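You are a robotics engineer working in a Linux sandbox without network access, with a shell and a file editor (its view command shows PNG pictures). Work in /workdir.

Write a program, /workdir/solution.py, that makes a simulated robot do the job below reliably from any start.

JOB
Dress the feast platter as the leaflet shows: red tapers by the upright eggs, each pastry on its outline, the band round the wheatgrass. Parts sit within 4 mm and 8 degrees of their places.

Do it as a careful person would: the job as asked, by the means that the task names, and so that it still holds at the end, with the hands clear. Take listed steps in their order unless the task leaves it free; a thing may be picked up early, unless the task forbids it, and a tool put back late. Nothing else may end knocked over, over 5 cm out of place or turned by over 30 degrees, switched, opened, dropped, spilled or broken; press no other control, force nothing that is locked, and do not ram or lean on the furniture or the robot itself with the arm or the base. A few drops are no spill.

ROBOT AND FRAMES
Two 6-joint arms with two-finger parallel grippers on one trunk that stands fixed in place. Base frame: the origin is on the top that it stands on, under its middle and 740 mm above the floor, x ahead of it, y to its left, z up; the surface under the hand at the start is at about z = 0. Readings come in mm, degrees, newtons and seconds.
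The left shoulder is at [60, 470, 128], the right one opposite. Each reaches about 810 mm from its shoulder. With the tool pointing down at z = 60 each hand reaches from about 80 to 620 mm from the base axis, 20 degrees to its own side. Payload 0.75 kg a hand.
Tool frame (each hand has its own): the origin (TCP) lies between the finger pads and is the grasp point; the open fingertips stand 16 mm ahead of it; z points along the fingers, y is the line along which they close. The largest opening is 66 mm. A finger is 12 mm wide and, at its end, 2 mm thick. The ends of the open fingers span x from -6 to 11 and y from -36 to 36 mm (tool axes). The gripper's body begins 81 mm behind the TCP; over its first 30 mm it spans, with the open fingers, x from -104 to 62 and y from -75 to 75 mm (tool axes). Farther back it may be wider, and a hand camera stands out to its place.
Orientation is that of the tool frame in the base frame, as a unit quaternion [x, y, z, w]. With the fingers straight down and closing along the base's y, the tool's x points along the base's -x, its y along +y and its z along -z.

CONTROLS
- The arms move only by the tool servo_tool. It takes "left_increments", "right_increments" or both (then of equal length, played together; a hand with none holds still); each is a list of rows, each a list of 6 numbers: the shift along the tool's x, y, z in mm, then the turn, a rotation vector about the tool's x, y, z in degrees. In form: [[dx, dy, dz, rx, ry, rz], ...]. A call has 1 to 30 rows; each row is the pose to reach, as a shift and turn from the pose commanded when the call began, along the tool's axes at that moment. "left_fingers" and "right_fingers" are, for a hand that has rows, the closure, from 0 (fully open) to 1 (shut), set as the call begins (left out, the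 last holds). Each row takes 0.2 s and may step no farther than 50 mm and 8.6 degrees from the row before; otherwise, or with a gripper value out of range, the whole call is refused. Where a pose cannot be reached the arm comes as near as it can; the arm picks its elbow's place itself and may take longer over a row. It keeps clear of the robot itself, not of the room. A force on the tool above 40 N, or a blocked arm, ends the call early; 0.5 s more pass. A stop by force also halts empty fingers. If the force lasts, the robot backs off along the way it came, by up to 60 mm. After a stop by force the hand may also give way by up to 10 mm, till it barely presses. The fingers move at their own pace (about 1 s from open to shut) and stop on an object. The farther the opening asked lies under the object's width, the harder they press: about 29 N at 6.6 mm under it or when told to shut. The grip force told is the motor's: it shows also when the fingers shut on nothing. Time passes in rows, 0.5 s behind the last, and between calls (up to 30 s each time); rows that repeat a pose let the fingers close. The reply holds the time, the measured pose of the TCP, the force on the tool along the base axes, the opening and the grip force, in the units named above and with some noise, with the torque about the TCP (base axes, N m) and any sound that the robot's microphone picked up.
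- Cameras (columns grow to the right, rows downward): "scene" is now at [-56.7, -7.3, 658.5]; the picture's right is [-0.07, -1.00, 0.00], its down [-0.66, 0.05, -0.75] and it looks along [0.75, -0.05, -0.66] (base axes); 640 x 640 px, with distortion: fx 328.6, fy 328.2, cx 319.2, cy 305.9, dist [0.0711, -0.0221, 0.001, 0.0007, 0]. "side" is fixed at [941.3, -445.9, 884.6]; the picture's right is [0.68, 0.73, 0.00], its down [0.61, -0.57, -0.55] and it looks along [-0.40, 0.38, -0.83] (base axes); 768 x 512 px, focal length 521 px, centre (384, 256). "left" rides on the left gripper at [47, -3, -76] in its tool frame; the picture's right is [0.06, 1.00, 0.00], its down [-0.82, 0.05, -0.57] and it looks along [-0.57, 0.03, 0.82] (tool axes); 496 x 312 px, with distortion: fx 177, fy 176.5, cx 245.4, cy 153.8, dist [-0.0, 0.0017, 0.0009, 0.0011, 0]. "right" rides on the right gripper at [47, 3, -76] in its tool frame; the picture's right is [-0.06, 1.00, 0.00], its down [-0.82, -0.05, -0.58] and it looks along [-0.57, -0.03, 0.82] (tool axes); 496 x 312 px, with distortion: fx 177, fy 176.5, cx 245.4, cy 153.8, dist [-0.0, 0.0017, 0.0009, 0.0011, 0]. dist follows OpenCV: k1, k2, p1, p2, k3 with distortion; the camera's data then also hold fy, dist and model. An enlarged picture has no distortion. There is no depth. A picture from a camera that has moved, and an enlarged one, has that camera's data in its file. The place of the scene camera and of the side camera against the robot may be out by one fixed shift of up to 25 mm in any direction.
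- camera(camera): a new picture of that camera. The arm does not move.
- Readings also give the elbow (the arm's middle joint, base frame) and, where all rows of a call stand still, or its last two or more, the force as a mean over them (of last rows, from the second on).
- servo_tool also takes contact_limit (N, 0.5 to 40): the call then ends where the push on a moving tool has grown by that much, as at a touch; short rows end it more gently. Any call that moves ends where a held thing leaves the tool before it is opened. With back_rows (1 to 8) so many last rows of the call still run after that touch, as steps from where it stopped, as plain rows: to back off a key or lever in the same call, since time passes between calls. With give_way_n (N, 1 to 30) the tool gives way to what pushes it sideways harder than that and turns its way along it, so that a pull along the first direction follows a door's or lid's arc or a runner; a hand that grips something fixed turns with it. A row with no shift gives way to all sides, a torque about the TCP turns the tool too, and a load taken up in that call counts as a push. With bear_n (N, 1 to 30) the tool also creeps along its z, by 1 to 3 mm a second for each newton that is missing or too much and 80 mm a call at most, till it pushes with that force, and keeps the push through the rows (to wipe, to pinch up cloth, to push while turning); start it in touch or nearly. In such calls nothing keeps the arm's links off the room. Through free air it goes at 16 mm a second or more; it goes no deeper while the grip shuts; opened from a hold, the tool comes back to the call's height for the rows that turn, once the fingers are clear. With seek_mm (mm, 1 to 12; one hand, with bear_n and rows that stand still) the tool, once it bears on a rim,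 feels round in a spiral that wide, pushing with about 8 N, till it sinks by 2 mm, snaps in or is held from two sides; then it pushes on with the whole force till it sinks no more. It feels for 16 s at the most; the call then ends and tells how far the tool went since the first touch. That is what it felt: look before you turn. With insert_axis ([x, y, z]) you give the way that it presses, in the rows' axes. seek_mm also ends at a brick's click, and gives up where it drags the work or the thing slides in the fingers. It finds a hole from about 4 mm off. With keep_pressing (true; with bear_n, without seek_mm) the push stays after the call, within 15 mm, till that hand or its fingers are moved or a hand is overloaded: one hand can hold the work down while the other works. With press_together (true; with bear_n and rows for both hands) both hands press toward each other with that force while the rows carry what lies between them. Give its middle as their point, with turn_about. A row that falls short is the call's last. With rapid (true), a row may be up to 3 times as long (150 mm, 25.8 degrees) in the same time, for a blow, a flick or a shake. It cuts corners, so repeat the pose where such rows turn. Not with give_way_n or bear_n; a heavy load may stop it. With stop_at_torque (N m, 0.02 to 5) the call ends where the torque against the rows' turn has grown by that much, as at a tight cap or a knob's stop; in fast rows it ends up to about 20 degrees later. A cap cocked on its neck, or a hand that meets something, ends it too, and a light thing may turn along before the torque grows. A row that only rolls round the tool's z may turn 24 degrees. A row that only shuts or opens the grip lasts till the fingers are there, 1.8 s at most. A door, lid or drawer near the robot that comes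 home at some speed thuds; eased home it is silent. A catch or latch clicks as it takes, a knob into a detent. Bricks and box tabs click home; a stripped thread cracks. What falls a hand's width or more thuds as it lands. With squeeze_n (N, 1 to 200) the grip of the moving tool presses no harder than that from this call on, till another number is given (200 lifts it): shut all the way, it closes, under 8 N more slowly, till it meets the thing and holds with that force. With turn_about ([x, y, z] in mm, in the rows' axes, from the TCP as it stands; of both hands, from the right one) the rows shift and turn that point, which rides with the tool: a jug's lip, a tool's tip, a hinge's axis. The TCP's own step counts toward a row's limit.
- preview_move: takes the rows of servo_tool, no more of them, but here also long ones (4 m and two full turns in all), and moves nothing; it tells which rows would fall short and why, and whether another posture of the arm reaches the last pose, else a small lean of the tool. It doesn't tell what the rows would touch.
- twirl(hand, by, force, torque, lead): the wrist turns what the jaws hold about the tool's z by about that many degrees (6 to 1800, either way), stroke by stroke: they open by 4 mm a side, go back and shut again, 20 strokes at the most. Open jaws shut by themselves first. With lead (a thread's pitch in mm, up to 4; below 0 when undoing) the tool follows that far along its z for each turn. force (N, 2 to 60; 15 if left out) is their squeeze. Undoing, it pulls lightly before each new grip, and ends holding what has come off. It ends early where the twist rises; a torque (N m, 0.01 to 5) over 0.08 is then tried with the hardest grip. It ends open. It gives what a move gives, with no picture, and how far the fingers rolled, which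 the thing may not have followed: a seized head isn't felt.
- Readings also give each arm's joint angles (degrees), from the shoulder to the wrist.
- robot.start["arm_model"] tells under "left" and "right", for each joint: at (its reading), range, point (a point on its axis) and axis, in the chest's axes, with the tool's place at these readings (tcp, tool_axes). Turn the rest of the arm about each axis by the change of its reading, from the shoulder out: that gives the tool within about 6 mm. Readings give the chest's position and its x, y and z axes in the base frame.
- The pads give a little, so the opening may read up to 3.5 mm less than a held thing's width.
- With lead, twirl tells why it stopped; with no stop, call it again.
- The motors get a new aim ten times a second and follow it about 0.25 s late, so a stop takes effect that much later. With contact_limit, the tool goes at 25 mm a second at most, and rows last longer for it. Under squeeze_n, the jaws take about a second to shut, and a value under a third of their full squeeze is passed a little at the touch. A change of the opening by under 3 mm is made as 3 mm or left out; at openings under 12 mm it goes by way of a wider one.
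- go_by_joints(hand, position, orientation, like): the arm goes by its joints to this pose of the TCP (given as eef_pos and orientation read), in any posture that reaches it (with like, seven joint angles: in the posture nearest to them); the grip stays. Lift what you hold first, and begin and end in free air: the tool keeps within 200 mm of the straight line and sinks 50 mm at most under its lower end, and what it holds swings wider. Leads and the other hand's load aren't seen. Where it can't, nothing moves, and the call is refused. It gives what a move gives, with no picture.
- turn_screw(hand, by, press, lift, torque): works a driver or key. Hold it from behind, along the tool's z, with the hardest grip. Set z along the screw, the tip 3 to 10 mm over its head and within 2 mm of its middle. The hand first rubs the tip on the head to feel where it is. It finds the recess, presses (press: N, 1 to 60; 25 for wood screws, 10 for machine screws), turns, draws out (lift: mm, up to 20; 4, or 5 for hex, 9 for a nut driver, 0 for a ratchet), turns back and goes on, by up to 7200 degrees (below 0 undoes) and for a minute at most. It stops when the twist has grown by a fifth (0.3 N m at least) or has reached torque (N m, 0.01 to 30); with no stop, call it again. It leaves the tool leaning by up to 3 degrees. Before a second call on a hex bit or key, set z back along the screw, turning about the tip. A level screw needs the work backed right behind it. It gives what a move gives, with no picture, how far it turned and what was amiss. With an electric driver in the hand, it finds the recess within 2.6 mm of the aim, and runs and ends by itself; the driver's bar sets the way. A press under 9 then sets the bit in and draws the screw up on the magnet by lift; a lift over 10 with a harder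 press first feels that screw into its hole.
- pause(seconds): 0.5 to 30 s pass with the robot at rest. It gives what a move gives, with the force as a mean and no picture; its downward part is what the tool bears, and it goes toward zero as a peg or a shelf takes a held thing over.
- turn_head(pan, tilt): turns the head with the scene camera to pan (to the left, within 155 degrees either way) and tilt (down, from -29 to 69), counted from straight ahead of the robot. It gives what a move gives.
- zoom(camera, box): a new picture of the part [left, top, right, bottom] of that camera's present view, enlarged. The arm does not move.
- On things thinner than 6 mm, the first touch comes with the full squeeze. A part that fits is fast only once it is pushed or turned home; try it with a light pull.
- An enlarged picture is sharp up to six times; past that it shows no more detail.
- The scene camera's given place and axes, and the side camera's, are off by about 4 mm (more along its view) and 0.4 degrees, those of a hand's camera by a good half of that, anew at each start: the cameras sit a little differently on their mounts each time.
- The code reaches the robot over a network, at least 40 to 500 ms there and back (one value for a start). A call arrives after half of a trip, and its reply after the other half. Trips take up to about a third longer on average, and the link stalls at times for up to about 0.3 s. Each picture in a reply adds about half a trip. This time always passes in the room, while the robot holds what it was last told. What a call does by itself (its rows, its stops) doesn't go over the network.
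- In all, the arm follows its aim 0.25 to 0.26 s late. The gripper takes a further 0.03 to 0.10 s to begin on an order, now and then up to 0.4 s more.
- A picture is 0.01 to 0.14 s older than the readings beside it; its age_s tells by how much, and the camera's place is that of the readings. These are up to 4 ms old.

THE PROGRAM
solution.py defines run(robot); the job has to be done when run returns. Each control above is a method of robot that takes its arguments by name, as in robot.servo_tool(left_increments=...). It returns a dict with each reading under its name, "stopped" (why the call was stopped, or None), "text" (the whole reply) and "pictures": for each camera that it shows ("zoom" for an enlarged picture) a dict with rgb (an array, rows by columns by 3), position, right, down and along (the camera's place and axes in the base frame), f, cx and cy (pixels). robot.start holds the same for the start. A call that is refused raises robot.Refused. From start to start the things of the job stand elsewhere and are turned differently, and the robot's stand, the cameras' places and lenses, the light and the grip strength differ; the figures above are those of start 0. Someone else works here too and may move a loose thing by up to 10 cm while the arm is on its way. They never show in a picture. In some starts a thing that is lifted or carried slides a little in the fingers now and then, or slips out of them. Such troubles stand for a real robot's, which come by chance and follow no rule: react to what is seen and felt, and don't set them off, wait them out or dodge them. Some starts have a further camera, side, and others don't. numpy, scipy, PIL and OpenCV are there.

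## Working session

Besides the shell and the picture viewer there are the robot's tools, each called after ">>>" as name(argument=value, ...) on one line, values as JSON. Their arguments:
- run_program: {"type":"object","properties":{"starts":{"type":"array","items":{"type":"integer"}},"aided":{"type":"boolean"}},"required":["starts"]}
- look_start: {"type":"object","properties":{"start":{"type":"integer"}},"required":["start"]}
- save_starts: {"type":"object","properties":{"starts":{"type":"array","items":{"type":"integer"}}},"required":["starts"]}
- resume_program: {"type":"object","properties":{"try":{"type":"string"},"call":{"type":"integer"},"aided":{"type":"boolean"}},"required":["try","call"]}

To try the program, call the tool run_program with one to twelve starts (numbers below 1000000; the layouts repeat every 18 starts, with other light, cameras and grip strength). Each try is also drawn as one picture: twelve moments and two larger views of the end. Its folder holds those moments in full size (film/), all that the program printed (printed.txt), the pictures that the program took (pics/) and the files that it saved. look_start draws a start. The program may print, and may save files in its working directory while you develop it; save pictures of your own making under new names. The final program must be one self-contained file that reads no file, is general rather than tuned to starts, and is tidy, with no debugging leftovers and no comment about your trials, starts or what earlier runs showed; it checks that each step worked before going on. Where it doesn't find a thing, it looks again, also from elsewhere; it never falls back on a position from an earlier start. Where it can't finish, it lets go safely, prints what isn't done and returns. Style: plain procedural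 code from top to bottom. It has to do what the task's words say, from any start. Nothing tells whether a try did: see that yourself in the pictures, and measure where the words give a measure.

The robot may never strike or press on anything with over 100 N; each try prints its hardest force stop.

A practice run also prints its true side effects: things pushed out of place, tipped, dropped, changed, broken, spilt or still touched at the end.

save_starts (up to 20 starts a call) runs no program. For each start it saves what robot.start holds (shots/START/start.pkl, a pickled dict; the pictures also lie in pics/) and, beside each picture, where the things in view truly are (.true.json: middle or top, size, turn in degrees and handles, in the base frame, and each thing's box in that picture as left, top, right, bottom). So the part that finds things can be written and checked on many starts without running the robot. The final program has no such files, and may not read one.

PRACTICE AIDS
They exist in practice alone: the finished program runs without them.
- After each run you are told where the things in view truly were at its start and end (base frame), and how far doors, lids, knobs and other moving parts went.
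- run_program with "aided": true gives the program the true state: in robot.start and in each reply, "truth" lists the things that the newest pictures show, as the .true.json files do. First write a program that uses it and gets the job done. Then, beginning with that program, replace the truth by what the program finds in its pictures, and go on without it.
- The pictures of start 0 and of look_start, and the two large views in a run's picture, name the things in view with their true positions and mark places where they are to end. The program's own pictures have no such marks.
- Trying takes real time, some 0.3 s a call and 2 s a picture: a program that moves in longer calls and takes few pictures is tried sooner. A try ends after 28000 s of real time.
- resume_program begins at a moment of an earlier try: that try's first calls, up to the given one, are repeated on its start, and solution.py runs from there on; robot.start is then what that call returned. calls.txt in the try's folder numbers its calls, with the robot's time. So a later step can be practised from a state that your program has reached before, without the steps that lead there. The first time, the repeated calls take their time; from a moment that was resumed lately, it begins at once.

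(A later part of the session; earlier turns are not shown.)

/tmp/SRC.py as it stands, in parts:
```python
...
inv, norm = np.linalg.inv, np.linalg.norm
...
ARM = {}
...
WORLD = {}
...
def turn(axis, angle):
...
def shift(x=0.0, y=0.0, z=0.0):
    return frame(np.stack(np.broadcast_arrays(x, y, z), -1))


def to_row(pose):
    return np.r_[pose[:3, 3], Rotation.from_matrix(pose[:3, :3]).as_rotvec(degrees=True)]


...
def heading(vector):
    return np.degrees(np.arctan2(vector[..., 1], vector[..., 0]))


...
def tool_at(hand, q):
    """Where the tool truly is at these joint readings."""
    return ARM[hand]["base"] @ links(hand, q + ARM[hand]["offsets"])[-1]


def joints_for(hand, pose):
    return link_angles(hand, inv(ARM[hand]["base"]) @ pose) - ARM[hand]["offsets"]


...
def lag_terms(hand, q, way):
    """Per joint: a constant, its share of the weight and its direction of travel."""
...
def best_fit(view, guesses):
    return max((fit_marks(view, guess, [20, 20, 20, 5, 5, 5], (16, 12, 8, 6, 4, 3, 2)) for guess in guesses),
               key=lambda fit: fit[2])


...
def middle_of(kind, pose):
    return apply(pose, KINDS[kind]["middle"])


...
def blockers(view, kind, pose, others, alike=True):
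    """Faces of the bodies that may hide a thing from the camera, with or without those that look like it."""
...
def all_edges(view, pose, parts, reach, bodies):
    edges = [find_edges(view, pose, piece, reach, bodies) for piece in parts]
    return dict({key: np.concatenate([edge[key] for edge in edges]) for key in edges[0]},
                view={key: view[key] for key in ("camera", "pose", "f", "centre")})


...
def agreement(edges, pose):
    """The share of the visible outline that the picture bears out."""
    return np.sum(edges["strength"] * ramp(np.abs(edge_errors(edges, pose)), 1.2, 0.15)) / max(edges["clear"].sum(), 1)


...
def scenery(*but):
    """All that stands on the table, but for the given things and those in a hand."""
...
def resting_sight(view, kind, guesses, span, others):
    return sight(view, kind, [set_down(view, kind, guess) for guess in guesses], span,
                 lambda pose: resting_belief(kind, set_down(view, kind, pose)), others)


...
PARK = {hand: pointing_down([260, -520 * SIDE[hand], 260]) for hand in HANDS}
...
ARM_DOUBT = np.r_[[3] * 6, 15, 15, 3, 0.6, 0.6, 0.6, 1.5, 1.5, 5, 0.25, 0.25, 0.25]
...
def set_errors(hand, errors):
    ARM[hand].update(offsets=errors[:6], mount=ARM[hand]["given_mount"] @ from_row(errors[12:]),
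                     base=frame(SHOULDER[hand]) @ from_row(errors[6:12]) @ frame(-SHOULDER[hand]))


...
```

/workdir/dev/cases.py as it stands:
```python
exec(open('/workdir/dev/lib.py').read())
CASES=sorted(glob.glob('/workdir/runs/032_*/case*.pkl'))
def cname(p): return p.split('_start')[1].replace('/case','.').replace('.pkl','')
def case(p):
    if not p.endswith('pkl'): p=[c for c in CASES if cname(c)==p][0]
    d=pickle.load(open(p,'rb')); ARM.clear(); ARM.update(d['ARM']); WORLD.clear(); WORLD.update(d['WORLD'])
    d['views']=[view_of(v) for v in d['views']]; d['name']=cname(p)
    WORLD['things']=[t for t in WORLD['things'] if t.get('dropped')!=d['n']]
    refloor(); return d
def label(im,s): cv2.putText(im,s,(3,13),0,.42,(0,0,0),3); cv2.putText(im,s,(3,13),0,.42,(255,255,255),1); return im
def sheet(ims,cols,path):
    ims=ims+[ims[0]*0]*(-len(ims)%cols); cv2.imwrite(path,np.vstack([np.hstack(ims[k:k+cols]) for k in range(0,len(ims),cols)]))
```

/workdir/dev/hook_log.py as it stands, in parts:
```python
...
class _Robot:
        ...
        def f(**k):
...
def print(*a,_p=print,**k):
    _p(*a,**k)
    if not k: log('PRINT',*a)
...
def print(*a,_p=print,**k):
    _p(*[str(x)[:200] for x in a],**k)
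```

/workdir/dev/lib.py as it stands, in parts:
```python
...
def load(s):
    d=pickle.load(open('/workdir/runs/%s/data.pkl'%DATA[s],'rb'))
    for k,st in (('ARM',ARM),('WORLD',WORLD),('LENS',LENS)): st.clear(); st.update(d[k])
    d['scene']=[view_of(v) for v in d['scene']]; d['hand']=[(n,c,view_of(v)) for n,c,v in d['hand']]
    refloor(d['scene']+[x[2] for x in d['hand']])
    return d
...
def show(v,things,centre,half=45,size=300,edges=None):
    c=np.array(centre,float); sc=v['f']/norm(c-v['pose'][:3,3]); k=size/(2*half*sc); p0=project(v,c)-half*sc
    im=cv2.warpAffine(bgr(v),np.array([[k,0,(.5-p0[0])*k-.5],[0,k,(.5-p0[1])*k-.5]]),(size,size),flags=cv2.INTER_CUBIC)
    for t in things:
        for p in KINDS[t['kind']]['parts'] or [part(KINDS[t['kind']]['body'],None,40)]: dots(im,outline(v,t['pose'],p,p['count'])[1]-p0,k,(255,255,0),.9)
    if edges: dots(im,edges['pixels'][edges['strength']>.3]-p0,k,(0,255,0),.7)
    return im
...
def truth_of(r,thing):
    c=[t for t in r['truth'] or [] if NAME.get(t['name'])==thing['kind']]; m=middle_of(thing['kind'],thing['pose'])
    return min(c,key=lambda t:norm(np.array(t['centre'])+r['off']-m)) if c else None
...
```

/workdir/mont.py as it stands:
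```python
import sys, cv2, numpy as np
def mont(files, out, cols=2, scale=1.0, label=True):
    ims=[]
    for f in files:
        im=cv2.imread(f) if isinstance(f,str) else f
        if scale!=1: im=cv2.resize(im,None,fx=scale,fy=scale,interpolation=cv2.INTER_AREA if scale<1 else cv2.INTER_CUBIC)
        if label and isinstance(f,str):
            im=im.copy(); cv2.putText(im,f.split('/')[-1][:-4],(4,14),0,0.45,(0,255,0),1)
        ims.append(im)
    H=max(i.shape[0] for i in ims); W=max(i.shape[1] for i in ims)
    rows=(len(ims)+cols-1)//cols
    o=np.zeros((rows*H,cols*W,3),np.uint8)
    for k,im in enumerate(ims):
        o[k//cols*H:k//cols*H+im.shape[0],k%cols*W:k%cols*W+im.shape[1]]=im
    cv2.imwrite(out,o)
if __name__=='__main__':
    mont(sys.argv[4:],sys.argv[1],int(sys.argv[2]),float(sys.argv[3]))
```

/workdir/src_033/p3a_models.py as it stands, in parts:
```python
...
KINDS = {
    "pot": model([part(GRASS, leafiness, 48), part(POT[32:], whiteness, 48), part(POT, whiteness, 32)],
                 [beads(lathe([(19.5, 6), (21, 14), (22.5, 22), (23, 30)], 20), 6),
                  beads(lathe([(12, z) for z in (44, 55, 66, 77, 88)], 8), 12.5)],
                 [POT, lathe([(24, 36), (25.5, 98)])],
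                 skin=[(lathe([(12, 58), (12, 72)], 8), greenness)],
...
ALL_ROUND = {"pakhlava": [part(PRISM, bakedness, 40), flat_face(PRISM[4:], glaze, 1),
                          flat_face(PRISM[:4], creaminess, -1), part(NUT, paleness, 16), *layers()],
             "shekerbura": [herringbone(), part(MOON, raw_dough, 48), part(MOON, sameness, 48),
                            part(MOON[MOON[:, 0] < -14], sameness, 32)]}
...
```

View /workdir/start0/pics/000_side.png

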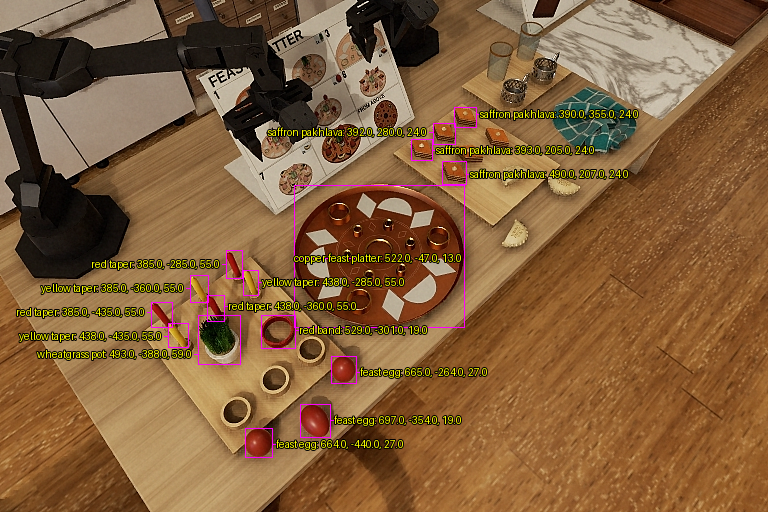

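```bash
cd /workdir && cat > /tmp/a.py <<'E'
exec(open('/workdir/dev/cases.py').read())
ims=[]
for run,n in (('395',1610),('395',339),('395',1679)):
    d=case('runs/033_start%s/case%04d.pkl'%(run,n)); f=d['found']
    for v in d['views']:
        k=f['kind']; b=blockers(v,k,f['pose'],scenery())
        a=[agreement(all_edges(v,f['pose'],P,1.2,b),f['pose']) for P in (KINDS[k]['parts'],ALL_ROUND[k],KINDS['overturned '+k]['parts'])]
        ims.append(label(show(v,[f],middle_of(k,f['pose']),55,300),'%d %.2f %.2f %.2f'%(n,*a)))
sheet(ims,4,'/tmp/a.png')
E
python3 /tmp/a.py; sed -n 150,255p src/p3a_models.py
```

```text
        along, across = unit(np.array([[5, 4 * slope, 0], [-4 * slope, 5, 0]]))
        for y, step, side in itertools.product(np.arange(count) * 4 - 2 * count + 2, (-1.7, 1.7), (-1, 1)):
            points.append([row + 0.6, y, 21.4 - 0.03 * row] + step * along + 0.7 * side * across)
            normals.append(side * across)
    return part(np.array(points), darkness, depth=0.65, normals=np.array(normals))


def layers():
    """The edges of the dark layers on a pakhlava's four sides."""
    edges = list(itertools.product(range(-15, 16, 10), enumerate((3.6, 6.5, 9, 11.6, 13.9, 16.6))))
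    normals = np.array([[0.0, 0, k % 2 * 2 - 1] for _, (k, _) in edges])
    return [part(np.array([middle + np.cross([0, 0, step], facing) + [0, 0, z] for step, (_, z) in edges]),
                 darkness, None, 1.1, normals, facing) for middle, facing in zip(*edge_points(PRISM[:4], 38))]


def flat_face(corners, tint, up):
    points, normals = edge_points(corners, 5)
    return part(points, tint, normals=normals, facing=(0, 0, up))


def placed_balls(kind, pose):
    return np.c_[apply(pose, KINDS[kind]["balls"][:, :3]), KINDS[kind]["balls"][:, 3]]


def taper_model(tint):
    stick = lathe([(5.8, 0), (5.8, 80.2), (3.1, 87.5)], 16)
    return model([part(stick, tint, 48), part(stick[16:], tint, 24)],
                 [beads(box([0], [0], range(4, 90, 6)), 6.7)],
                 skin=[(box([0], [0], range(22, 80, 5)), tint)], coats=[coat(stick, tint)],
                 count=3, hand="right", width=12)


LATITUDES = np.radians(np.linspace(-90, 90, 21))
EGG = lathe(zip(20.3 * np.cos(LATITUDES) * (1 - 0.06 * np.sin(LATITUDES)),
                np.maximum(26.3 + 27.6 * np.sin(LATITUDES), 0)), 24)
POT, GRASS = lathe([(23.5, 0), (28.5, 33), (28.5, 35.5)]), lathe([(23.2, 36), (22.5, 89)], 24)
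BAND, NUT = lathe([(28.25, 0), (28.25, 17)]), lathe([(5.2, 21.5), (5.7, 24), (2, 27.5)], 12)
DIAMOND = edge_points(np.array([[33.0, 0, 0], [0, 20, 0], [-33, 0, 0], [0, -20, 0]]), 4.5)[0]
PRISM = np.vstack([[[33, 0, z], [0, 20, z], [-33, 0, z], [0, -20, z]] for z in (0.0, 20.5)])
HALF_DISC = np.array([[35.7 * np.cos(a) - 15, 34.7 * np.sin(a), 0] for a in LATITUDES])
DOME = apply(turn("y", 1.8), np.vstack([HALF_DISC * scale + [x, 0, z]
                                        for scale, x, z in ((1, 0, 12.2), (0.82, -0.8, 17.7), (0.58, -1, 21.2))]))
MOON = np.vstack([HALF_DISC * 0.92 - [1.2, 0, 0], HALF_DISC * 0.98 + [0, 0, 4], DOME])
CRUST = edge_points(HALF_DISC[::2] * 0.92, 4.5)[0]
SHEET = np.array([[x, y, z] for x, z in ((0, 0), (-144, 263), (-149, 261)) for y in (-210, 210)], float)
STAND = edge_points(np.array([[0.0, -210, 2], [0, 210, 2], [-190, 210, 2], [-190, -210, 2]]), 8)
BOARD_TOP, BOARD_HALF = 10.0, np.array([144.0, 119.0])
BOARD = box(*np.outer(BOARD_HALF, [-1, 1]), [BOARD_TOP])
PLATE = lathe([(161, -FLOOR), (167.7, 12)], 72)
KINDS = {
    "pot": model([part(GRASS, leafiness, 48), part(POT[32:], whiteness, 48), part(POT, whiteness, 32)],
                 [beads(lathe([(19.5, 6), (21, 14), (22.5, 22), (23, 30)], 20), 6),
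                  beads(lathe([(12, z) for z in (44, 55, 66, 77, 88)], 8), 12.5)],
                 [POT, lathe([(24, 36), (25.5, 98)])],
                 skin=[(lathe([(12, 58), (12, 72)], 8), greenness)],
                 coats=[coat(POT, whiteness, -1, 0.5, 0.5), coat(GRASS, greenness, -0.5, 1, 0.5)],
                 count=1, hand="right", width=57),
    "band": model([part(BAND, redness, 64, 1.7), *[part(circle(24.8, z, 32), not_red, 24, 1.7) for z in (0, 17)]],
                  [beads(lathe([(24.8, 4), (24.8, 14)], 30), 4)],
                  skin=[(lathe([(26.5, 5), (26.5, 13)], 16), redness)],
                  coats=[coat(BAND, redness, -0.5, 0.5, side=side) for side in (1, -1)],
                  count=1, hand="right", width=56.5),
    "red taper": taper_model(redness),
    "yellow taper": taper_model(yellowness),
    "egg": model([part(EGG, redness, 64)], [[[0, 0, 19, 19.5], [0, 0, 25, 21.2], [0, 0, 32, 19.3], [0, 0, 38, 16]]],
                 skin=[(lathe([(12, 26), (10, 38)], 8), redness)], coats=[coat(EGG, redness)],
                 count=3, hand="right", width=42),
    "pakhlava": model([part(PRISM, bakedness, 48), part(PRISM[4:], glaze, 32), part(NUT, paleness, 24)],
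                      [beads(np.vstack([DIAMOND * 0.88 + [0, 0, z] for z in (5, 12, 18)]), 2.8), [[0, 0, 16, 12]]],
                      skin=[(DIAMOND * 0.55 + [0, 0, 6], bakedness), (circle(1.5, 24.5, 4), paleness)],
                      coats=[coat(PRISM, stripiness, -0.5, 0.5), coat(PRISM, glaze, 0.5),
                             coat(PRISM, doughiness, -1, -0.5, 0.6), coat(NUT, paleness, -0.5, 1, 4)],
                      count=6, hand="left", width=34.2),
    "shekerbura": model([herringbone(), part(DOME, creaminess, 48)],
                        [beads(np.vstack([CRUST + [0, 0, 5], CRUST + [0, 0, 12], CRUST * 0.7 + [0, 0, 18]]), 3.4),
                         beads(box([1], [-12, 0, 12], [10]), 11)], [np.vstack([HALF_DISC, DOME])],
                        skin=[(CRUST * 0.6 + [0, 0, 7], doughiness)],
                        coats=[coat(MOON, raw_dough, -0.9), coat(MOON, smooth_dough, -1, -0.9),
                               coat(box((-8, 9), (-15, 15), (10, 21.4)), pinched_dough, 0.5, 1, 1.5)],
                        count=3, hand="left", width=36),
    "cup": model([], [beads(lathe([(21.5, 6), (21.5, 16.5)], 22), 4)], [lathe([(25, 0), (25, 20)], 12)]),
    "holder": model([], [beads(circle(8, 7.5, 8), 5)], [lathe([(12, 0), (12, 12)], 12)]),
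    "ring": model([], [beads(lathe([(20.5, 8), (20.5, 17.5)], 24), 3)], [lathe([(23.5, 0), (23.5, 20)], 12)]),
    "socket": model([], [beads(lathe([(6.5, 7), (6.5, 13)], 8), 3.5)], [lathe([(9.5, 0), (9.5, 16)], 12)]),
    "collar": model([], [beads(circle(26.5, 4, 24), 3.5)], [lathe([(28.5, 0), (28.5, 6.5)], 12)]),
    "platter": model([part(PLATE, copper, 120), part(MARK_POINTS[::2], whiteness, None, 2.5, MARK_NORMALS[::2])],
                     [beads(circle(165, 9.5, 190), 3)], [PLATE * [1, 1, 0]]),
    "board": model([part(BOARD, creaminess, 160, 3), part(BOARD, lightness, 80, 3)], [np.zeros((0, 4))]),
    "leaflet": model([part(STAND[0][STAND[0][:, 0] < -15], whiteness, None, 3, STAND[1][STAND[0][:, 0] < -15])],
                     [beads(box([-146 * t], range(-195, 200, 26), [263 * t]), 20) for t in np.linspace(0.03, 0.96, 12)],
                     [SHEET]),
    "tea things": model([], [beads(box([-150, -110, -70], range(215, 400, 40), [35]), 45),
                             beads(box([-150], range(250, 400, 30), [80]), 40),
                             beads(box(range(20, 230, 35), range(215, 400, 35), [5]), 32)],
                        [box([-190, -30], [160, 400], [0, 10])]),
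}
ALL_ROUND = {"pakhlava": [part(PRISM, bakedness, 40), flat_face(PRISM[4:], glaze, 1),
                          flat_face(PRISM[:4], creaminess, -1), part(NUT, paleness, 16), *layers()],
             "shekerbura": [herringbone(), part(MOON, raw_dough, 48), part(MOON, sameness, 48),
                            part(MOON[MOON[:, 0] < -14], sameness, 32)]}
# A fallen pastry counts as overturned when it is taken by its sides, as upended when by its top and base.
FALLEN = {f"{how} {sort}": dict(KINDS[sort], sort=sort, parts=ALL_ROUND[sort], skin=(), width=width)
          for sort in ALL_ROUND for how, width in (("overturned", KINDS[sort]["width"]), ("upended", 21))}
KINDS.update(FALLEN)
LOOSE = ("pot", "red taper", "yellow taper", "band", "egg", "pakhlava", "shekerbura")
PASTRIES = ("pakhlava", "shekerbura", *FALLEN)
```

View /tmp/a.png

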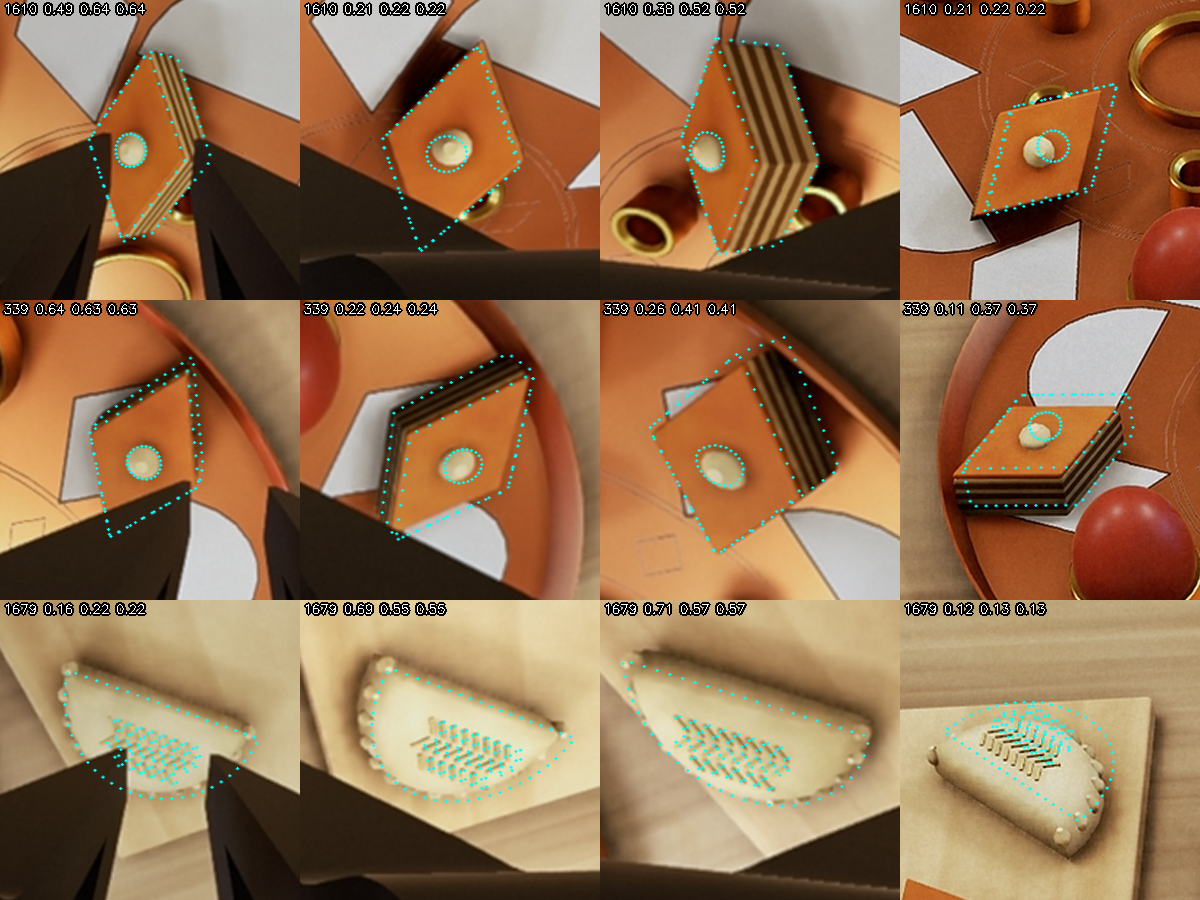

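```bash
cd /workdir && for s in 379 382 384 392 393 395 378 381; do echo -n "$s: "; grep "LOOK fit" runs/033_start$s/log.txt | grep err | sed -E 's/.* a ([0-9.]+).*err (\[[^]]*\]).*/\1 \2/; s/ +/ /g' | head -6 | tr '\n' ' '; echo; grep calibrated runs/033_start$s/log.txt | cut -c14-90 | tr '\n' ' '; echo; sed -n '30,33p' runs/033_start$s/calls.txt | tr '\n' ' '; echo; done; cat > /tmp/a.py <<'E'
exec(open('/workdir/dev/cases.py').read())
for run,n in (('395',305),('395',339),('395',347),('395',587),('384',1818)):
    d=case('runs/033_start%s/case%04d.pkl'%(run,n)); f=d['found']; tr=truth_of(d,f)
    for v in d['views']:
        s=resting_sight(v,'pakhlava',[shift(*f['pose'][:2,3],5)@turn('z',heading(f['pose'][:3,0]))],10,scenery())
        print(run,n,v['camera'],'%.2f'%s['agreement'],(s['pose'][:3,3]-tr['centre']-d['off'])[:2],v.get('q'))
E
python3 /tmp/a.py; ls runs/033_start395/pics | sed -n '240,250p'
```

```text
379: 0.57 [ 0.5 -0.5 -4. ] 0.77 [ 1.1 -0.4 -3.7] 0.63 [ 0.2 -0. -3.7] 0.56 [ 0.3 0.1 -3.8] 
s calibrated left [-0.6 -0.2  0.2  2.4 -0.3 -2.9] s calibrated right [ 0.2  0.2  0.2 -1.2  2.5  0.5] 
30 61.0 s servo_tool 31 61.2 s zoom 32 64.8 s servo_tool 33 64.9 s zoom 
382: 0.59 [-0.9 -1.1 -3.4] 0.64 [-0.3 0.6 -3.7] 0.81 [-0.4 -0.4 -3.9] 
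s calibrated left [-0.4 -0.5 -0.5  1.   1.5  3.9] s calibrated right [-0.7 -0.1 -0.3  2.9 -0.7 -2.1] 
30 63.0 s servo_tool 31 63.4 s zoom 32 67.1 s servo_tool 33 67.4 s zoom 
384: 0.71 [-0.6 0.4 0.4] 0.75 [-0.2 0. 0.2] 0.74 [-0.5 0.6 0.4] 0.74 [-0.5 0.5 0.4] 0.76 [0.1 0.9 0.2] 0.77 [ 0. -0.1 -3.9] 
s calibrated left [-0.7  0.   0.1  2.3  0.4  1.9] s calibrated right [ 0.5 -0.4 -0.2 -1.9  0.9 -0. ] 
30 59.0 s servo_tool 31 59.2 s zoom 32 62.8 s servo_tool 33 63.0 s zoom 
392: 0.80 [-0.9 -0.7 -3.5] 0.67 [-0.8 1.1 -2.3] 0.53 [-0.7 0.6 -3.4] 0.56 [ 0.3 -0.5 -3. ] 
s calibrated left [-0.9  0.2 -0.1  2.8  2.5  0.5] s calibrated right [-0.8  0.9 -0.2  2.9 -3.7  1.9] 
30 55.4 s servo_tool 31 55.5 s zoom 32 59.0 s servo_tool 33 59.1 s zoom 
393: 0.81 [ 1.1 1.1 -0.4] 0.84 [ 1.1 1.3 -0.1] 0.84 [-1.3 -0.8 -3.4] 0.87 [-1.3 1. -3.3] 0.86 [-0.9 1.1 -3.6] 0.18 [-5.4 30. 12.6] 
s calibrated left [-0.4 -0.3  0.1  0.4 -0.3  1. ] s calibrated right [ 1.2 -0.2 -0.1 -3.  -0.3 -1.2] 
30 55.2 s servo_tool 31 55.3 s zoom 32 58.9 s servo_tool 33 59.0 s zoom 
395: 0.40 [ 3.3 -5.2 -1.9] 0.39 [ 3. -3.4 -0.1] 0.36 [ 3.1 -5.1 -1.2] 0.39 [ 1.7 -4.1 -3.4] 0.48 [ 4.2 -4.6 -1.6] 0.48 [ 3.9 -3.8 -1.2] 
s calibrated left [ 0.7  0.3  0.3 -1.3  2.9 -0. ] s calibrated right [ 0.3 -0.3  0.2 -1.8 -2.2 -0.7] 
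30 61.3 s servo_tool 31 61.5 s zoom 32 65.1 s servo_tool 33 65.3 s zoom 
378: 0.71 [ 0.8 0.6 -0.6] 0.71 [ 0.7 0.3 -0.5] 0.63 [ 1.4 1.1 -0. ] 0.47 [ 6.6 -1.2 -4.4] 
s calibrated left [-0.5  0.1 -0.2  0.8 -1.   1.8] s calibrated right [ 0.4 -0.1 -0.1 -0.8  0.5  2.3] 
30 57.8 s servo_tool 31 58.0 s zoom 32 61.5 s servo_tool 33 61.7 s zoom 
381: 0.77 [ 1.6 -0.1 -1.1] 0.75 [ 1.5 -0.2 -0.9] 0.57 [ 0.9 0.6 -0.7] 0.81 [1.3 0.9 0.6] 0.83 [1.3 0.8 0.4] 
s calibrated left [-1.9 -0.   0.   5.   1.5 -2.4] s calibrated right [ 1.   0.6  0.  -2.   0.7  1.5] 
30 55.9 s servo_tool 31 56.0 s zoom 32 59.5 s servo_tool 33 59.6 s zoom 
395 305 left 0.54 [ 3.9 -5.6] [ 41.   51.1  24.9   1.5 101.1   0.9]
395 305 left 0.52 [ 2.9 -3.1] [ 53.2  49.7  26.1   1.3 100.5  12.9]
395 305 left 0.56 [ 2.9 -7. ] [ 28.9  50.5  25.1   1.5 100.9 -11.4]
395 305 scene 0.61 [0.3 1.2] None
395 339 left 0.68 [ 3.8 -4.4] [ 38.4  49.6  27.1   1.3 100.2   0.9]
395 339 left 0.50 [ 3.8 -4.1] [ 51.1  49.5  25.6   1.3 101.1  13.4]
395 339 left 0.57 [ 3.3 -7.3] [ 25.6  50.8  24.5   1.7 101.3 -12. ]
395 339 scene 0.61 [0.6 1.6] None
395 347 left 0.59 [ 3.8 -5.2] [ 40.6  50.2  25.5   1.6 100.9   0.7]
395 347 left 0.50 [ 3.  -2.2] [ 53.   49.7  26.8   1.  100.2  12.7]
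395 347 left 0.62 [ 3.3 -7.6] [ 28.6  51.4  23.2   1.6 102.1 -11.5]
395 347 scene 0.57 [1.1 1.4] None
395 587 left 0.64 [ 1.3 -5.2] [ 52.   51.4  22.9   1.7 102.5   1. ]
395 587 left 0.46 [ 1.6 -1.9] [ 64.4  50.4  25.    1.3 101.2  13.4]
395 587 left 0.54 [ 1.5 -4.6] [ 39.3  50.6  24.5   1.9 101.5 -11.5]
395 587 scene 0.58 [0.8 1.4] None
384 1818 left 0.70 [-1.4  1.3] [ 47.8  48.8  29.   -2.1 102.   -0.9]
384 1818 left 0.57 [-1.4 -0.4] [ 60.2  47.8  26.4  -2.4 103.1  11.4]
384 1818 left 0.68 [0.4 0.4] [ 34.3  46.6  27.   -1.  103.  -13.9]
384 1818 scene 0.65 [-0.2  0.4] None
1145_zoom.png
1146_zoom.json
1146_zoom.png
1147_zoom.json
1147_zoom.png
1148_zoom.json
1148_zoom.png
1150_zoom.json
1150_zoom.png
115_zoom.json
115_zoom.png
```

```bash
cd /workdir && ls runs/033_start395/pics | sort -n | head -40 | tr '\n' ' '; cat runs/033_start395/pics/017_zoom.json; ls dev; cat dev/t_calib.py 2>/dev/null
```

```text
000_left.json 000_left.png 000_right.json 000_right.png 000_scene.json 000_scene.png 000_side.json 000_side.png 006_zoom.json 006_zoom.png 007_zoom.json 007_zoom.png 008_zoom.json 008_zoom.png 009_zoom.json 009_zoom.png 010_zoom.json 010_zoom.png 011_zoom.json 011_zoom.png 012_zoom.json 012_zoom.png 013_zoom.json 013_zoom.png 015_zoom.json 015_zoom.png 016_zoom.json 016_zoom.png 018_zoom.json 018_zoom.png 021_zoom.json 021_zoom.png 024_zoom.json 024_zoom.png 026_zoom.json 026_zoom.png 029_zoom.json 029_zoom.png 031_zoom.json 031_zoom.png base.py
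brief.sh
camstats.py
carries.pkl
cases.py
collect1.py
ctx.sh
ed.py
errfit.py
evalrun.py
expA.py
expB.py
expC.py
found032.pkl
hook_collect.py
hook_drop.py
hook_far.py
hook_log.py
hook_perch.py
hook_settle.py
hook_short.py
hook_skew.py
hook_survey.py
hook_wedge.py
hunt1.py
layouts.py
lib.py
lint.py
modes.py
ov.py
plot.py
recs.py
seg.sh
shape.py
slide.py
slips.py
strokes.py
t_bias.py
t_calib.py
t_calib2.py
t_calib3.py
t_carry.py
t_cast.py
t_fallen.py
t_false.py
t_far.py
t_first.py
t_held.py
t_hunt.py
t_inspect.py
t_margin.py
t_nudge.py
t_perch.py
t_plan.py
t_push.py
t_recheck.py
t_rim.py
t_route.py
t_search.py
t_seq.py
t_survey.py
takes.py
viz.py
worlds.pkl
worlds18.pkl
exec(open('dev/lib.py').read())
def pic(f):
    j=json.load(open(f[:-3]+'json')); j['rgb']=cv2.imread(f)[...,::-1]; return j
for run in sys.argv[1:]:
    st=pickle.load(open(sorted(glob.glob(run+'/state*.pkl'))[0],'rb'))
    for k,s in (('ARM',ARM),('WORLD',WORLD),('LENS',LENS)): s.clear(); s.update(st[k])
    ps=[p for p in map(pic,sorted(glob.glob(run+'/pics/*_zoom.png'),key=lambda f:int(f.split('/')[-1].split('_')[0]))[:60]) if p['rgb'].shape[0]==312]
    for hand,mine in (('left',ps[:9]),('right',ps[9:18])):
        if '377' in run and hand=='right' and '025' in run: continue
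        S=[];out=[]
        for p in mine:
            look=lambda *a:as_view(hand,p)
            new=sight_platter(None,hand,not S); S+=new
            if new:
                v=look(); T=v['pose']@new[0][1]; c=sample(v['image'],project(v,apply(T,MARK_POINTS-5*MARK_NORMALS))); c=np.median(c[(warmth(c)<.25)&(c[:,0]>60)],0)
                out.append('%d:%d/%+.2f'%(best_fit(v,[T])[2],c[1],warmth(c)))
            else: out.append('-')
            if S: sizes=fit_arm(hand,S)
        print(run[-4:],hand[0],' '.join(out),sizes)cat: runs/033_start395/pics/017_zoom.json: No such file or directory
```

```bash
cd /workdir && python3 dev/t_calib.py runs/033_start395 runs/033_start384 runs/033_start393 runs/033_start379; cat runs/033_start395/pics/021_zoom.json
```

```text
t395 l 342:200/+0.00 492:218/-0.00 430:199/-0.00 428:200/-0.00 370:218/-0.01 385:207/-0.00 457:215/+0.00 484:209/+0.00 406:199/-0.00 [ 4.   4.4  1.4  2.1  3.1  2.8  4.5 13.6  3.7]
t395 r 424:200/-0.00 527:187/-0.00 369:207/-0.00 475:189/+0.00 416:210/-0.00 409:211/-0.00 455:202/+0.00 507:205/+0.00 473:210/-0.00 [1.4 2.  1.2 2.4 1.9 1.4 1.5 1.7 2.7]
t384 l 467:200/-0.00 498:192/-0.00 495:178/+0.00 417:170/-0.00 397:193/-0.00 407:183/+0.00 493:184/+0.00 471:192/+0.00 384:191/-0.00 [1.  1.2 1.3 1.2 1.4 1.4 1.1 0.8 2. ]
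t384 r 433:200/-0.00 518:212/-0.00 370:195/+0.00 399:190/+0.00 406:214/-0.00 407:199/-0.00 468:204/+0.00 486:196/+0.00 499:200/-0.00 [1.4 1.6 1.5 1.8 1.2 1.7 0.6 1.1 1.7]
t393 l 426:200/-0.00 493:203/-0.00 435:189/+0.00 411:211/-0.00 357:219/-0.01 372:223/-0.00 471:187/+0.00 482:198/+0.00 413:205/-0.00 [1.7 2.4 1.1 5.4 1.5 1.1 1.4 2.7 1.7]
t393 r 388:200/-0.00 533:206/-0.00 347:213/-0.00 439:225/+0.00 360:235/-0.00 399:217/+0.00 464:224/-0.00 464:226/+0.00 517:216/-0.00 [0.8 1.9 2.8 1.6 0.8 1.3 1.1 1.5 1.7]
t379 l 445:200/-0.00 493:212/-0.00 407:214/-0.00 419:218/+0.00 403:229/-0.01 379:194/+0.00 470:235/+0.00 459:221/+0.00 374:234/-0.00 [0.7 1.6 2.1 1.6 1.9 1.3 1.3 1.1 1.6]
t379 r 464:200/-0.00 509:198/+0.00 372:208/-0.00 427:205/+0.00 357:219/-0.00 414:203/-0.00 478:182/-0.00 464:203/+0.00 499:208/-0.00 [1.5 2.5 1.6 2.  2.  2.4 3.4 5.8 3.5]
{"position": [503.9, 282.5, 343.1], "right": [0.9234, -0.0627, 0.3789], "down": [-0.1578, -0.9614, 0.2254], "along": [0.3501, -0.268, -0.8976], "f": 380.2, "cx": 371.6, "cy": -28.2, "age_s": 0.043}
```

```bash
cd /workdir && cat dev/t_calib3.py | head -40; for r in 019 025 026 027 028 029 030 031 032 033; do echo -n "$r: $(ls -d runs/${r}_*/pics 2>/dev/null | wc -l)/$(ls runs/${r}_*/pics/021_* 2>/dev/null | wc -l) "; done; df -h /workdir | tail -1
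```

```text
exec(open('dev/lib.py').read())
from scipy.optimize import least_squares
np.set_printoptions(precision=2)
def pic(f):
    j=json.load(open(f[:-3]+'json')); j['rgb']=cv2.imread(f)[...,::-1]; return j
if not os.path.exists('/tmp/cal.pkl'):
  ALL=[]
  for run in sorted(glob.glob('runs/025_*')+glob.glob('runs/024_*')):
    st=pickle.load(open(sorted(glob.glob(run+'/state*.pkl'))[0],'rb'))
    for k,s in (('ARM',ARM),('WORLD',WORLD),('LENS',LENS)): s.clear(); s.update(st[k])
    ps=[p for p in map(pic,sorted(glob.glob(run+'/pics/*_zoom.png'),key=lambda f:int(f.split('/')[-1].split('_')[0]))[:60]) if p['rgb'].shape[0]==312]
    for hand,mine in (('left',ps[:9]),('right',ps[9:18])):
        if ('377' in run or '024' in run) and hand=='right': continue
        S=[]
        for p in mine:
            look=lambda *a:as_view(hand,p)
            S+=sight_platter(None,hand,not S)
            if S: sizes=fit_arm(hand,S)
        if len(S)==9: ALL.append((run,hand,S,dict(ARM[hand]),WORLD['platter']))
  pickle.dump(ALL,open('/tmp/cal.pkl','wb'))
ALL=pickle.load(open('/tmp/cal.pkl','rb'))
tab={}
for run,hand,S,arm,P in ALL:
    ARM[hand]=arm; WORLD['platter']=P
    Q=np.array([s[0] for s in S]); W=np.sign(np.diff(np.vstack([joints_for(hand,PARK[hand]),Q]),axis=0)); G=np.array([lag_terms(hand,q,np.zeros(6))[:,1] for q in Q])
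    def f(x,dq=0*Q):
        set_errors(hand,x[:18])
        return np.concatenate([root@to_row(inv(seen)@inv(tool_at(hand,q+dq[i])@ARM[hand]['mount'])@P) for i,(q,seen,root) in enumerate(S)]+[x[:18]/ARM_DOUBT])
    r=least_squares(f,np.zeros(18)); J=r.jac; Pj=np.eye(len(J))-J@np.linalg.pinv(J)
    for j in range(6):
        feats={'grav':G[:,j],'sgrav':np.sign(G[:,j]),'back':W[:,j],**{'q%d'%(k+1):Q[:,k]/100 for k in range(6)},**{'sin%d'%(k+1):np.sin(np.radians(Q[:,k])) for k in (3,5)},**{'cos%d'%(k+1):np.cos(np.radians(Q[:,k])) for k in (3,5)}}
        for n,X in feats.items():
            dq=0*Q; dq[:,j]=X*1e-3; c=Pj@(f(r.x,dq)-r.fun)/1e-3; b=-c@r.fun/(c@c+.25)
            tab.setdefault((j+1,n),[]).append((-(b*(c@r.fun)),b,*r.x[:6]))
for k,v in sorted(tab.items(),key=lambda kv:-np.sum(np.array(kv[1])[:,0]))[:8]:
    v=np.array(v); print(k,'gain %.0f'%v[:,0].sum(),'corr with offsets',np.array([np.corrcoef(v[:,1],v[:,2+j])[0,1] for j in range(6)]),'slope on own %.3f'%np.polyfit(v[:,1+k[0]],v[:,1],1)[0],'mean %.2f sd %.2f'%(v[:,1].mean(),v[:,1].std()))
print(len(ALL))
019: 0/0 025: 12/16 026: 0/0 027: 0/0 028: 0/0 029: 0/0 030: 0/0 031: 12/18 032: 10/14 033: 10/10 /dev/vda        252G   31G   52G  38% /
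```

```bash
cd /workdir && rm -f /tmp/cal.pkl && sed -i "s#glob.glob('runs/025_\*')+glob.glob('runs/024_\*')#glob.glob('runs/025_*')+glob.glob('runs/03[123]_*')#; s#('377' in run or '024' in run)#'025_start377' in run#" dev/t_calib3.py && time python3 dev/t_calib3.py
```

```text
(3, 'q3') gain 643 corr with offsets [-0.13 -0.44 -0.02  0.12 -0.   -0.11] slope on own -0.005 mean -0.13 sd 0.05
(3, 'q2') gain 625 corr with offsets [ 0.07  0.4  -0.03 -0.07 -0.05  0.05] slope on own -0.009 mean 0.20 sd 0.08
(4, 'back') gain 533 corr with offsets [-0.11 -0.43 -0.16  0.12 -0.36 -0.09] slope on own 0.001 mean -0.02 sd 0.02
(4, 'q1') gain 496 corr with offsets [ 0.14 -0.43 -0.17 -0.16 -0.26 -0.08] slope on own -0.020 mean -0.40 sd 0.30
(1, 'sin6') gain 496 corr with offsets [ 0.   -0.41 -0.04 -0.04 -0.3  -0.04] slope on own 0.000 mean -0.01 sd 0.02
(4, 'q4') gain 471 corr with offsets [-0.1  -0.44 -0.09  0.1  -0.31 -0.13] slope on own 0.003 mean -0.05 sd 0.07
(4, 'sin4') gain 467 corr with offsets [-0.11 -0.44 -0.09  0.11 -0.29 -0.13] slope on own 0.002 mean -0.04 sd 0.04
(3, 'back') gain 466 corr with offsets [ 0.23 -0.28  0.01 -0.25  0.09 -0.05] slope on own 0.001 mean -0.02 sd 0.01
86
real	2m38.858s
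user	2m37.257s
sys	0m0.468s
```

```bash
cd /workdir && cat > /tmp/a.py <<'E'
exec(open('dev/lib.py').read())
from scipy.optimize import least_squares
np.set_printoptions(precision=2)
ALL=pickle.load(open('/tmp/cal.pkl','rb')); out=[]
for run,hand,S,arm,P in ALL:
    ARM[hand]=arm; WORLD['platter']=P
    Q=np.array([s[0] for s in S]); W=np.sign(np.diff(np.vstack([joints_for(hand,PARK[hand]),Q]),axis=0)); G=np.array([lag_terms(hand,q,np.zeros(6))[:,1] for q in Q])
    def f(x,dq=0*Q):
        set_errors(hand,x[:18])
        return np.concatenate([root@to_row(inv(seen)@inv(tool_at(hand,q+dq[i])@ARM[hand]['mount'])@P) for i,(q,seen,root) in enumerate(S)]+[x[:18]/ARM_DOUBT])
    r=least_squares(f,np.zeros(18)); J=r.jac; Pj=np.eye(len(J))-J@np.linalg.pinv(J); res=[]
    chi=r.fun@r.fun
    if chi<65: out.append((chi,'')); continue
    for j in range(6):
        feats={'grav':G[:,j],'sgrav':np.sign(G[:,j]),'back':W[:,j],**{'q%d'%(k+1):Q[:,k]/100 for k in range(6)},**{'v%d'%(k+1):np.eye(9)[k] for k in range(9)}}
        for n,X in feats.items():
            dq=0*Q; dq[:,j]=X*1e-3; c=Pj@(f(r.x,dq)-r.fun)/1e-3; b=-c@r.fun/(c@c+.25)
            res.append((-(b*(c@r.fun)),'%d%s %.2f'%(j+1,n,b)))
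    res.sort(reverse=True)
    out.append((chi,'%s %s chi %.0f prior %.0f %s %s %s'%(run[5:],hand[0],chi,r.fun[54:]@r.fun[54:],np.round(norm(r.fun[:54].reshape(-1,6),axis=1)),r.x[:6],['%s:%.0f'%(n,g) for g,n in res[:3]])))
    if '395' in run and hand=='left':
        f(r.x); print(r.x[6:]); print(Q)
        for q,seen,root in S: print(to_row(inv(tool_at(hand,q)@ARM[hand]['mount'])@P@inv(seen)), to_row(inv(seen)@inv(tool_at(hand,q)@ARM[hand]['mount'])@P))
out.sort(reverse=True); print(np.round([o[0] for o in out])); print('\n'.join(o[1] for o in out if o[1]))
E
python3 /tmp/a.py
```

```text
[16.15 -5.36  0.3   0.01 -0.33 -0.03  1.41 -1.09 -2.61  0.04  0.11  0.03]
[[  34.26   28.04   48.27  -29.28   94.9   -63.82]
 [  41.12   -4.14  110.18   10.13   31.75 -117.05]
 [  39.85   22.63   83.2   -37.03   27.19  -70.6 ]
 [  29.76   39.52   50.4    39.64   98.27  -29.46]
 [  12.66    2.2   113.4    61.17   50.03  -10.63]
 [  41.45   21.58   71.91   10.93   94.56   16.23]
 [  45.24   21.73   85.15   47.59   29.91   73.9 ]
 [  34.55   48.27   36.09   49.23   76.98  133.7 ]
 [   4.36   10.8    88.93   42.4    69.13  155.84]]
[-0.51 -0.64 -0.34 -0.1   0.02 -0.01] [-0.56  0.16  0.59 -0.1  -0.01 -0.02]
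[-0.89 -0.78  1.39 -0.07  0.19  0.09] [ 0.17 -1.24 -0.75 -0.21 -0.04 -0.04]
[ 0.02 -0.69 -0.12 -0.09  0.08  0.02] [ 0.28  0.01  0.45 -0.1   0.01 -0.07]
[-0.28  0.02 -0.06  0.05  0.04  0.03] [-0.16  0.15  0.01  0.06 -0.03 -0.02]
[ 0.04 -1.18  1.31 -0.   -0.02  0.  ] [ 0.06 -1.42 -1.01 -0.01 -0.01 -0.01]
[ 1.2   0.1  -0.22  0.11 -0.15 -0.  ] [-0.42  0.54  0.02 -0.09  0.16 -0.06]
[-0.26  0.64  0.26  0.12 -0.06  0.01] [ 0.62 -0.18  0.05 -0.11 -0.03 -0.06]
[ 0.38  1.05  0.2   0.03 -0.16 -0.21] [ 0.28  1.3  -0.27  0.07 -0.12  0.23]
[ 0.7  -1.01  1.91  0.08 -0.01  0.09] [ 0.01 -2.13 -0.93 -0.06 -0.1  -0.03]
[232. 224. 133. 130. 130. 117. 109. 103.  96.  93.  86.  82.  73.  66.  61.  60.  60.  57.  56.  54.  54.  54.  51.  50.  49.  48.  47.  46.  45.  44.  44.  44.  41.  41.  37.  37.  37.
  36.  36.  36.  36.  35.  35.  35.  35.  34.  34.  33.  33.  32.  32.  32.  32.  32.  31.  31.  30.  29.  29.  28.  28.  27.  27.  27.  27.  27.  27.  27.  27.  26.  26.  25.  25.  24.
  24.  23.  23.  23.  23.  22.  22.  21.  21.  20.  19.  19.]
033_start395 l chi 232 prior 5 [4. 5. 3. 1. 5. 4. 4. 9. 6.] [ 0.64  0.53  0.13 -1.29  2.88 -0.02] ['4v8 -0.32:96', '1v8 -0.15:83', '1q6 -0.06:69']
031_start1043 l chi 224 prior 10 [3. 4. 4. 4. 4. 6. 3. 7. 7.] [ 0.54  0.86  0.15 -1.33  2.83  0.28] ['4v9 0.40:101', '2v9 -0.44:82', '4back -0.10:79']
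025_start377 l chi 133 prior 4 [3. 4. 3. 2. 3. 3. 3. 7. 5.] [ 0.02  0.44  0.17 -1.27  2.89  0.  ] ['4v8 -0.27:56', '1v8 -0.12:50', '1q6 -0.05:45']
031_start377 l chi 130 prior 4 [3. 3. 3. 2. 3. 3. 4. 6. 4.] [ 0.04  0.53  0.19 -1.31  2.85  0.01] ['4back -0.08:56', '4q4 -0.28:54', '4v8 -0.21:41']
025_start374 r chi 130 prior 9 [4. 4. 2. 3. 4. 4. 4. 3. 4.] [-0.59  0.82 -0.16  2.93 -3.73  1.76] ['3back -0.06:40', '3q3 -0.28:32', '4q1 -1.07:30']
033_start392 r chi 117 prior 9 [4. 3. 2. 3. 4. 4. 4. 3. 3.] [-0.82  0.9  -0.22  2.92 -3.69  1.85] ['4grav 0.25:34', '4q4 -0.22:33', '3q2 0.42:29']
032_start1 r chi 109 prior 11 [3. 3. 2. 3. 3. 1. 3. 5. 5.] [ 0.34  0.23  0.14 -1.29  2.43  0.24] ['4q1 -1.05:28', '3q3 -0.26:24', '4q2 -0.35:23']
025_start374 l chi 103 prior 8 [4. 3. 0. 4. 4. 3. 3. 4. 3.] [-1.12  0.3  -0.17  2.82  2.47  0.37] ['5back 0.07:27', '5q5 0.19:24', '5v4 0.14:21']
032_start14 r chi 96 prior 6 [3. 3. 2. 3. 3. 4. 3. 3. 4.] [-0.83  0.9  -0.21  2.92 -3.7   1.52] ['3q3 -0.27:31', '2q2 0.35:26', '3back -0.05:26']
025_start361 r chi 93 prior 4 [2. 3. 2. 2. 3. 2. 3. 5. 5.] [ 0.45  0.2   0.17 -1.23  2.43  0.15] ['4back -0.06:27', '3q3 -0.25:24', '4grav 0.20:21']
033_start379 r chi 86 prior 8 [2. 3. 2. 2. 3. 3. 3. 5. 4.] [ 0.21  0.26  0.16 -1.2   2.45  0.45] ['4back -0.05:23', '4v8 -0.13:15', '4q1 -0.75:15']
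032_start14 l chi 82 prior 6 [2. 4. 2. 2. 2. 3. 4. 3. 3.] [-0.87  0.32 -0.12  2.79  2.41  0.98] ['3back -0.05:28', '4q2 -0.36:23', '3q5 0.13:22']
033_start392 l chi 73 prior 8 [2. 4. 1. 2. 3. 3. 2. 3. 3.] [-0.89  0.18 -0.11  2.81  2.47  0.51] ['4q2 -0.31:18', '4v8 -0.13:15', '3back -0.03:15']
025_start376 l chi 66 prior 11 [3. 3. 2. 1. 3. 1. 2. 3. 2.] [ 0.9   0.41  0.42 -3.81  0.47  1.  ] ['3q2 0.32:16', '4sgrav 0.06:16', '3q3 -0.20:16']
```

```bash
cd /workdir && cat > /tmp/a.py <<'E'
exec(open('/workdir/dev/cases.py').read())
np.set_printoptions(precision=2)
for run,n in (('395',305),('395',587),('395',1610),('384',1818)):
    d=case('runs/033_start%s/case%04d.pkl'%(run,n))
    for v in d['views']:
        P,I,c=best_fit(v,[WORLD['platter']])
        true_cam=WORLD['platter']@inv(P)@v['pose']
        print(run,n,v['camera'],c,'cam err',to_row(inv(v['pose'])@true_cam),'platter',P[:3,3]-WORLD['platter'][:3,3],v.get('q'))
print(to_row(inv(ARM['left']['given_mount'])@ARM['left']['mount']))
E
python3 /tmp/a.py
```

```text
395 305 left 176 cam err [ 2.78 -4.87 -2.25  0.13  0.33 -0.68] platter [ 0.81 -6.28  1.06] [ 40.98  51.08  24.91   1.55 101.09   0.9 ]
395 305 left 84 cam err [ 3.45 -3.52 -1.35 -0.16 -0.08 -0.54] platter [ 0.48 -4.56  0.52] [ 53.24  49.72  26.05   1.31 100.52  12.94]
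395 305 left 154 cam err [ 3.48 -5.89 -2.67  0.24  0.23 -0.75] platter [ 0.59 -6.49  1.01] [ 28.86  50.48  25.05   1.5  100.91 -11.45]
395 305 scene 246 cam err [ 0.18 -0.15 -0.56 -0.02 -0.01 -0.02] platter [ 0.42 -0.   -0.34] None
395 587 left 187 cam err [ 3.67 -3.96 -2.28  0.14  0.08 -0.64] platter [ 0.4  -6.88  0.99] [ 52.    51.45  22.91   1.7  102.47   1.03]
395 587 left 165 cam err [ 1.86 -0.81 -0.96  0.25  0.06 -0.31] platter [ 0.21 -3.75  0.89] [ 64.43  50.44  24.98   1.31 101.19  13.38]
395 587 left 203 cam err [ 2.63 -5.38 -2.28  0.12  0.14 -0.63] platter [ 0.84 -6.26  1.23] [ 39.34  50.62  24.47   1.85 101.45 -11.46]
395 587 scene 398 cam err [ 0.07 -0.02 -0.09 -0.01 -0.01  0.01] platter [ 0.09 -0.06 -0.03] None
395 1610 left 210 cam err [ 2.68 -2.55 -1.5   0.32  0.21 -0.56] platter [ 0.21 -5.6   1.2 ] [ 47.58  49.88  25.71   1.98 101.17   1.07]
395 1610 left 261 cam err [ 1.28 -0.81 -0.61  0.27  0.11 -0.27] platter [ 0.41 -3.16  0.97] [59.52 50.02 26.76  1.52 99.87 12.57]
395 1610 left 198 cam err [ 3.42 -5.51 -2.94  0.2   0.25 -0.72] platter [ 0.38 -7.25  0.93] [ 35.76  50.74  24.05   1.72 101.96 -10.96]
395 1610 scene 472 cam err [ 0.18 -0.35 -0.77 -0.04 -0.   -0.  ] platter [ 0.57  0.08 -0.45] None
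384 1818 left 130 cam err [-0.53  1.78  0.03  0.43  0.11  0.1 ] platter [ 0.11 -0.07  0.38] [ 47.78  48.79  28.97  -2.06 101.96  -0.9 ]
384 1818 left 156 cam err [-0.55  1.45  0.56  0.36  0.22  0.07] platter [-0.31 -0.51  0.47] [ 60.23  47.82  26.42  -2.41 103.08  11.44]
384 1818 left 129 cam err [-0.35  0.41 -0.53  0.08  0.06  0.04] platter [ 0.26 -0.23 -0.21] [ 34.27  46.58  27.01  -1.03 103.02 -13.9 ]
384 1818 scene 253 cam err [ 0.01 -0.31 -0.25 -0.02 -0.   -0.02] platter [ 0.2   0.   -0.17] None
[ 1.79 -0.04  1.42 -0.03  0.11  0.01]
```

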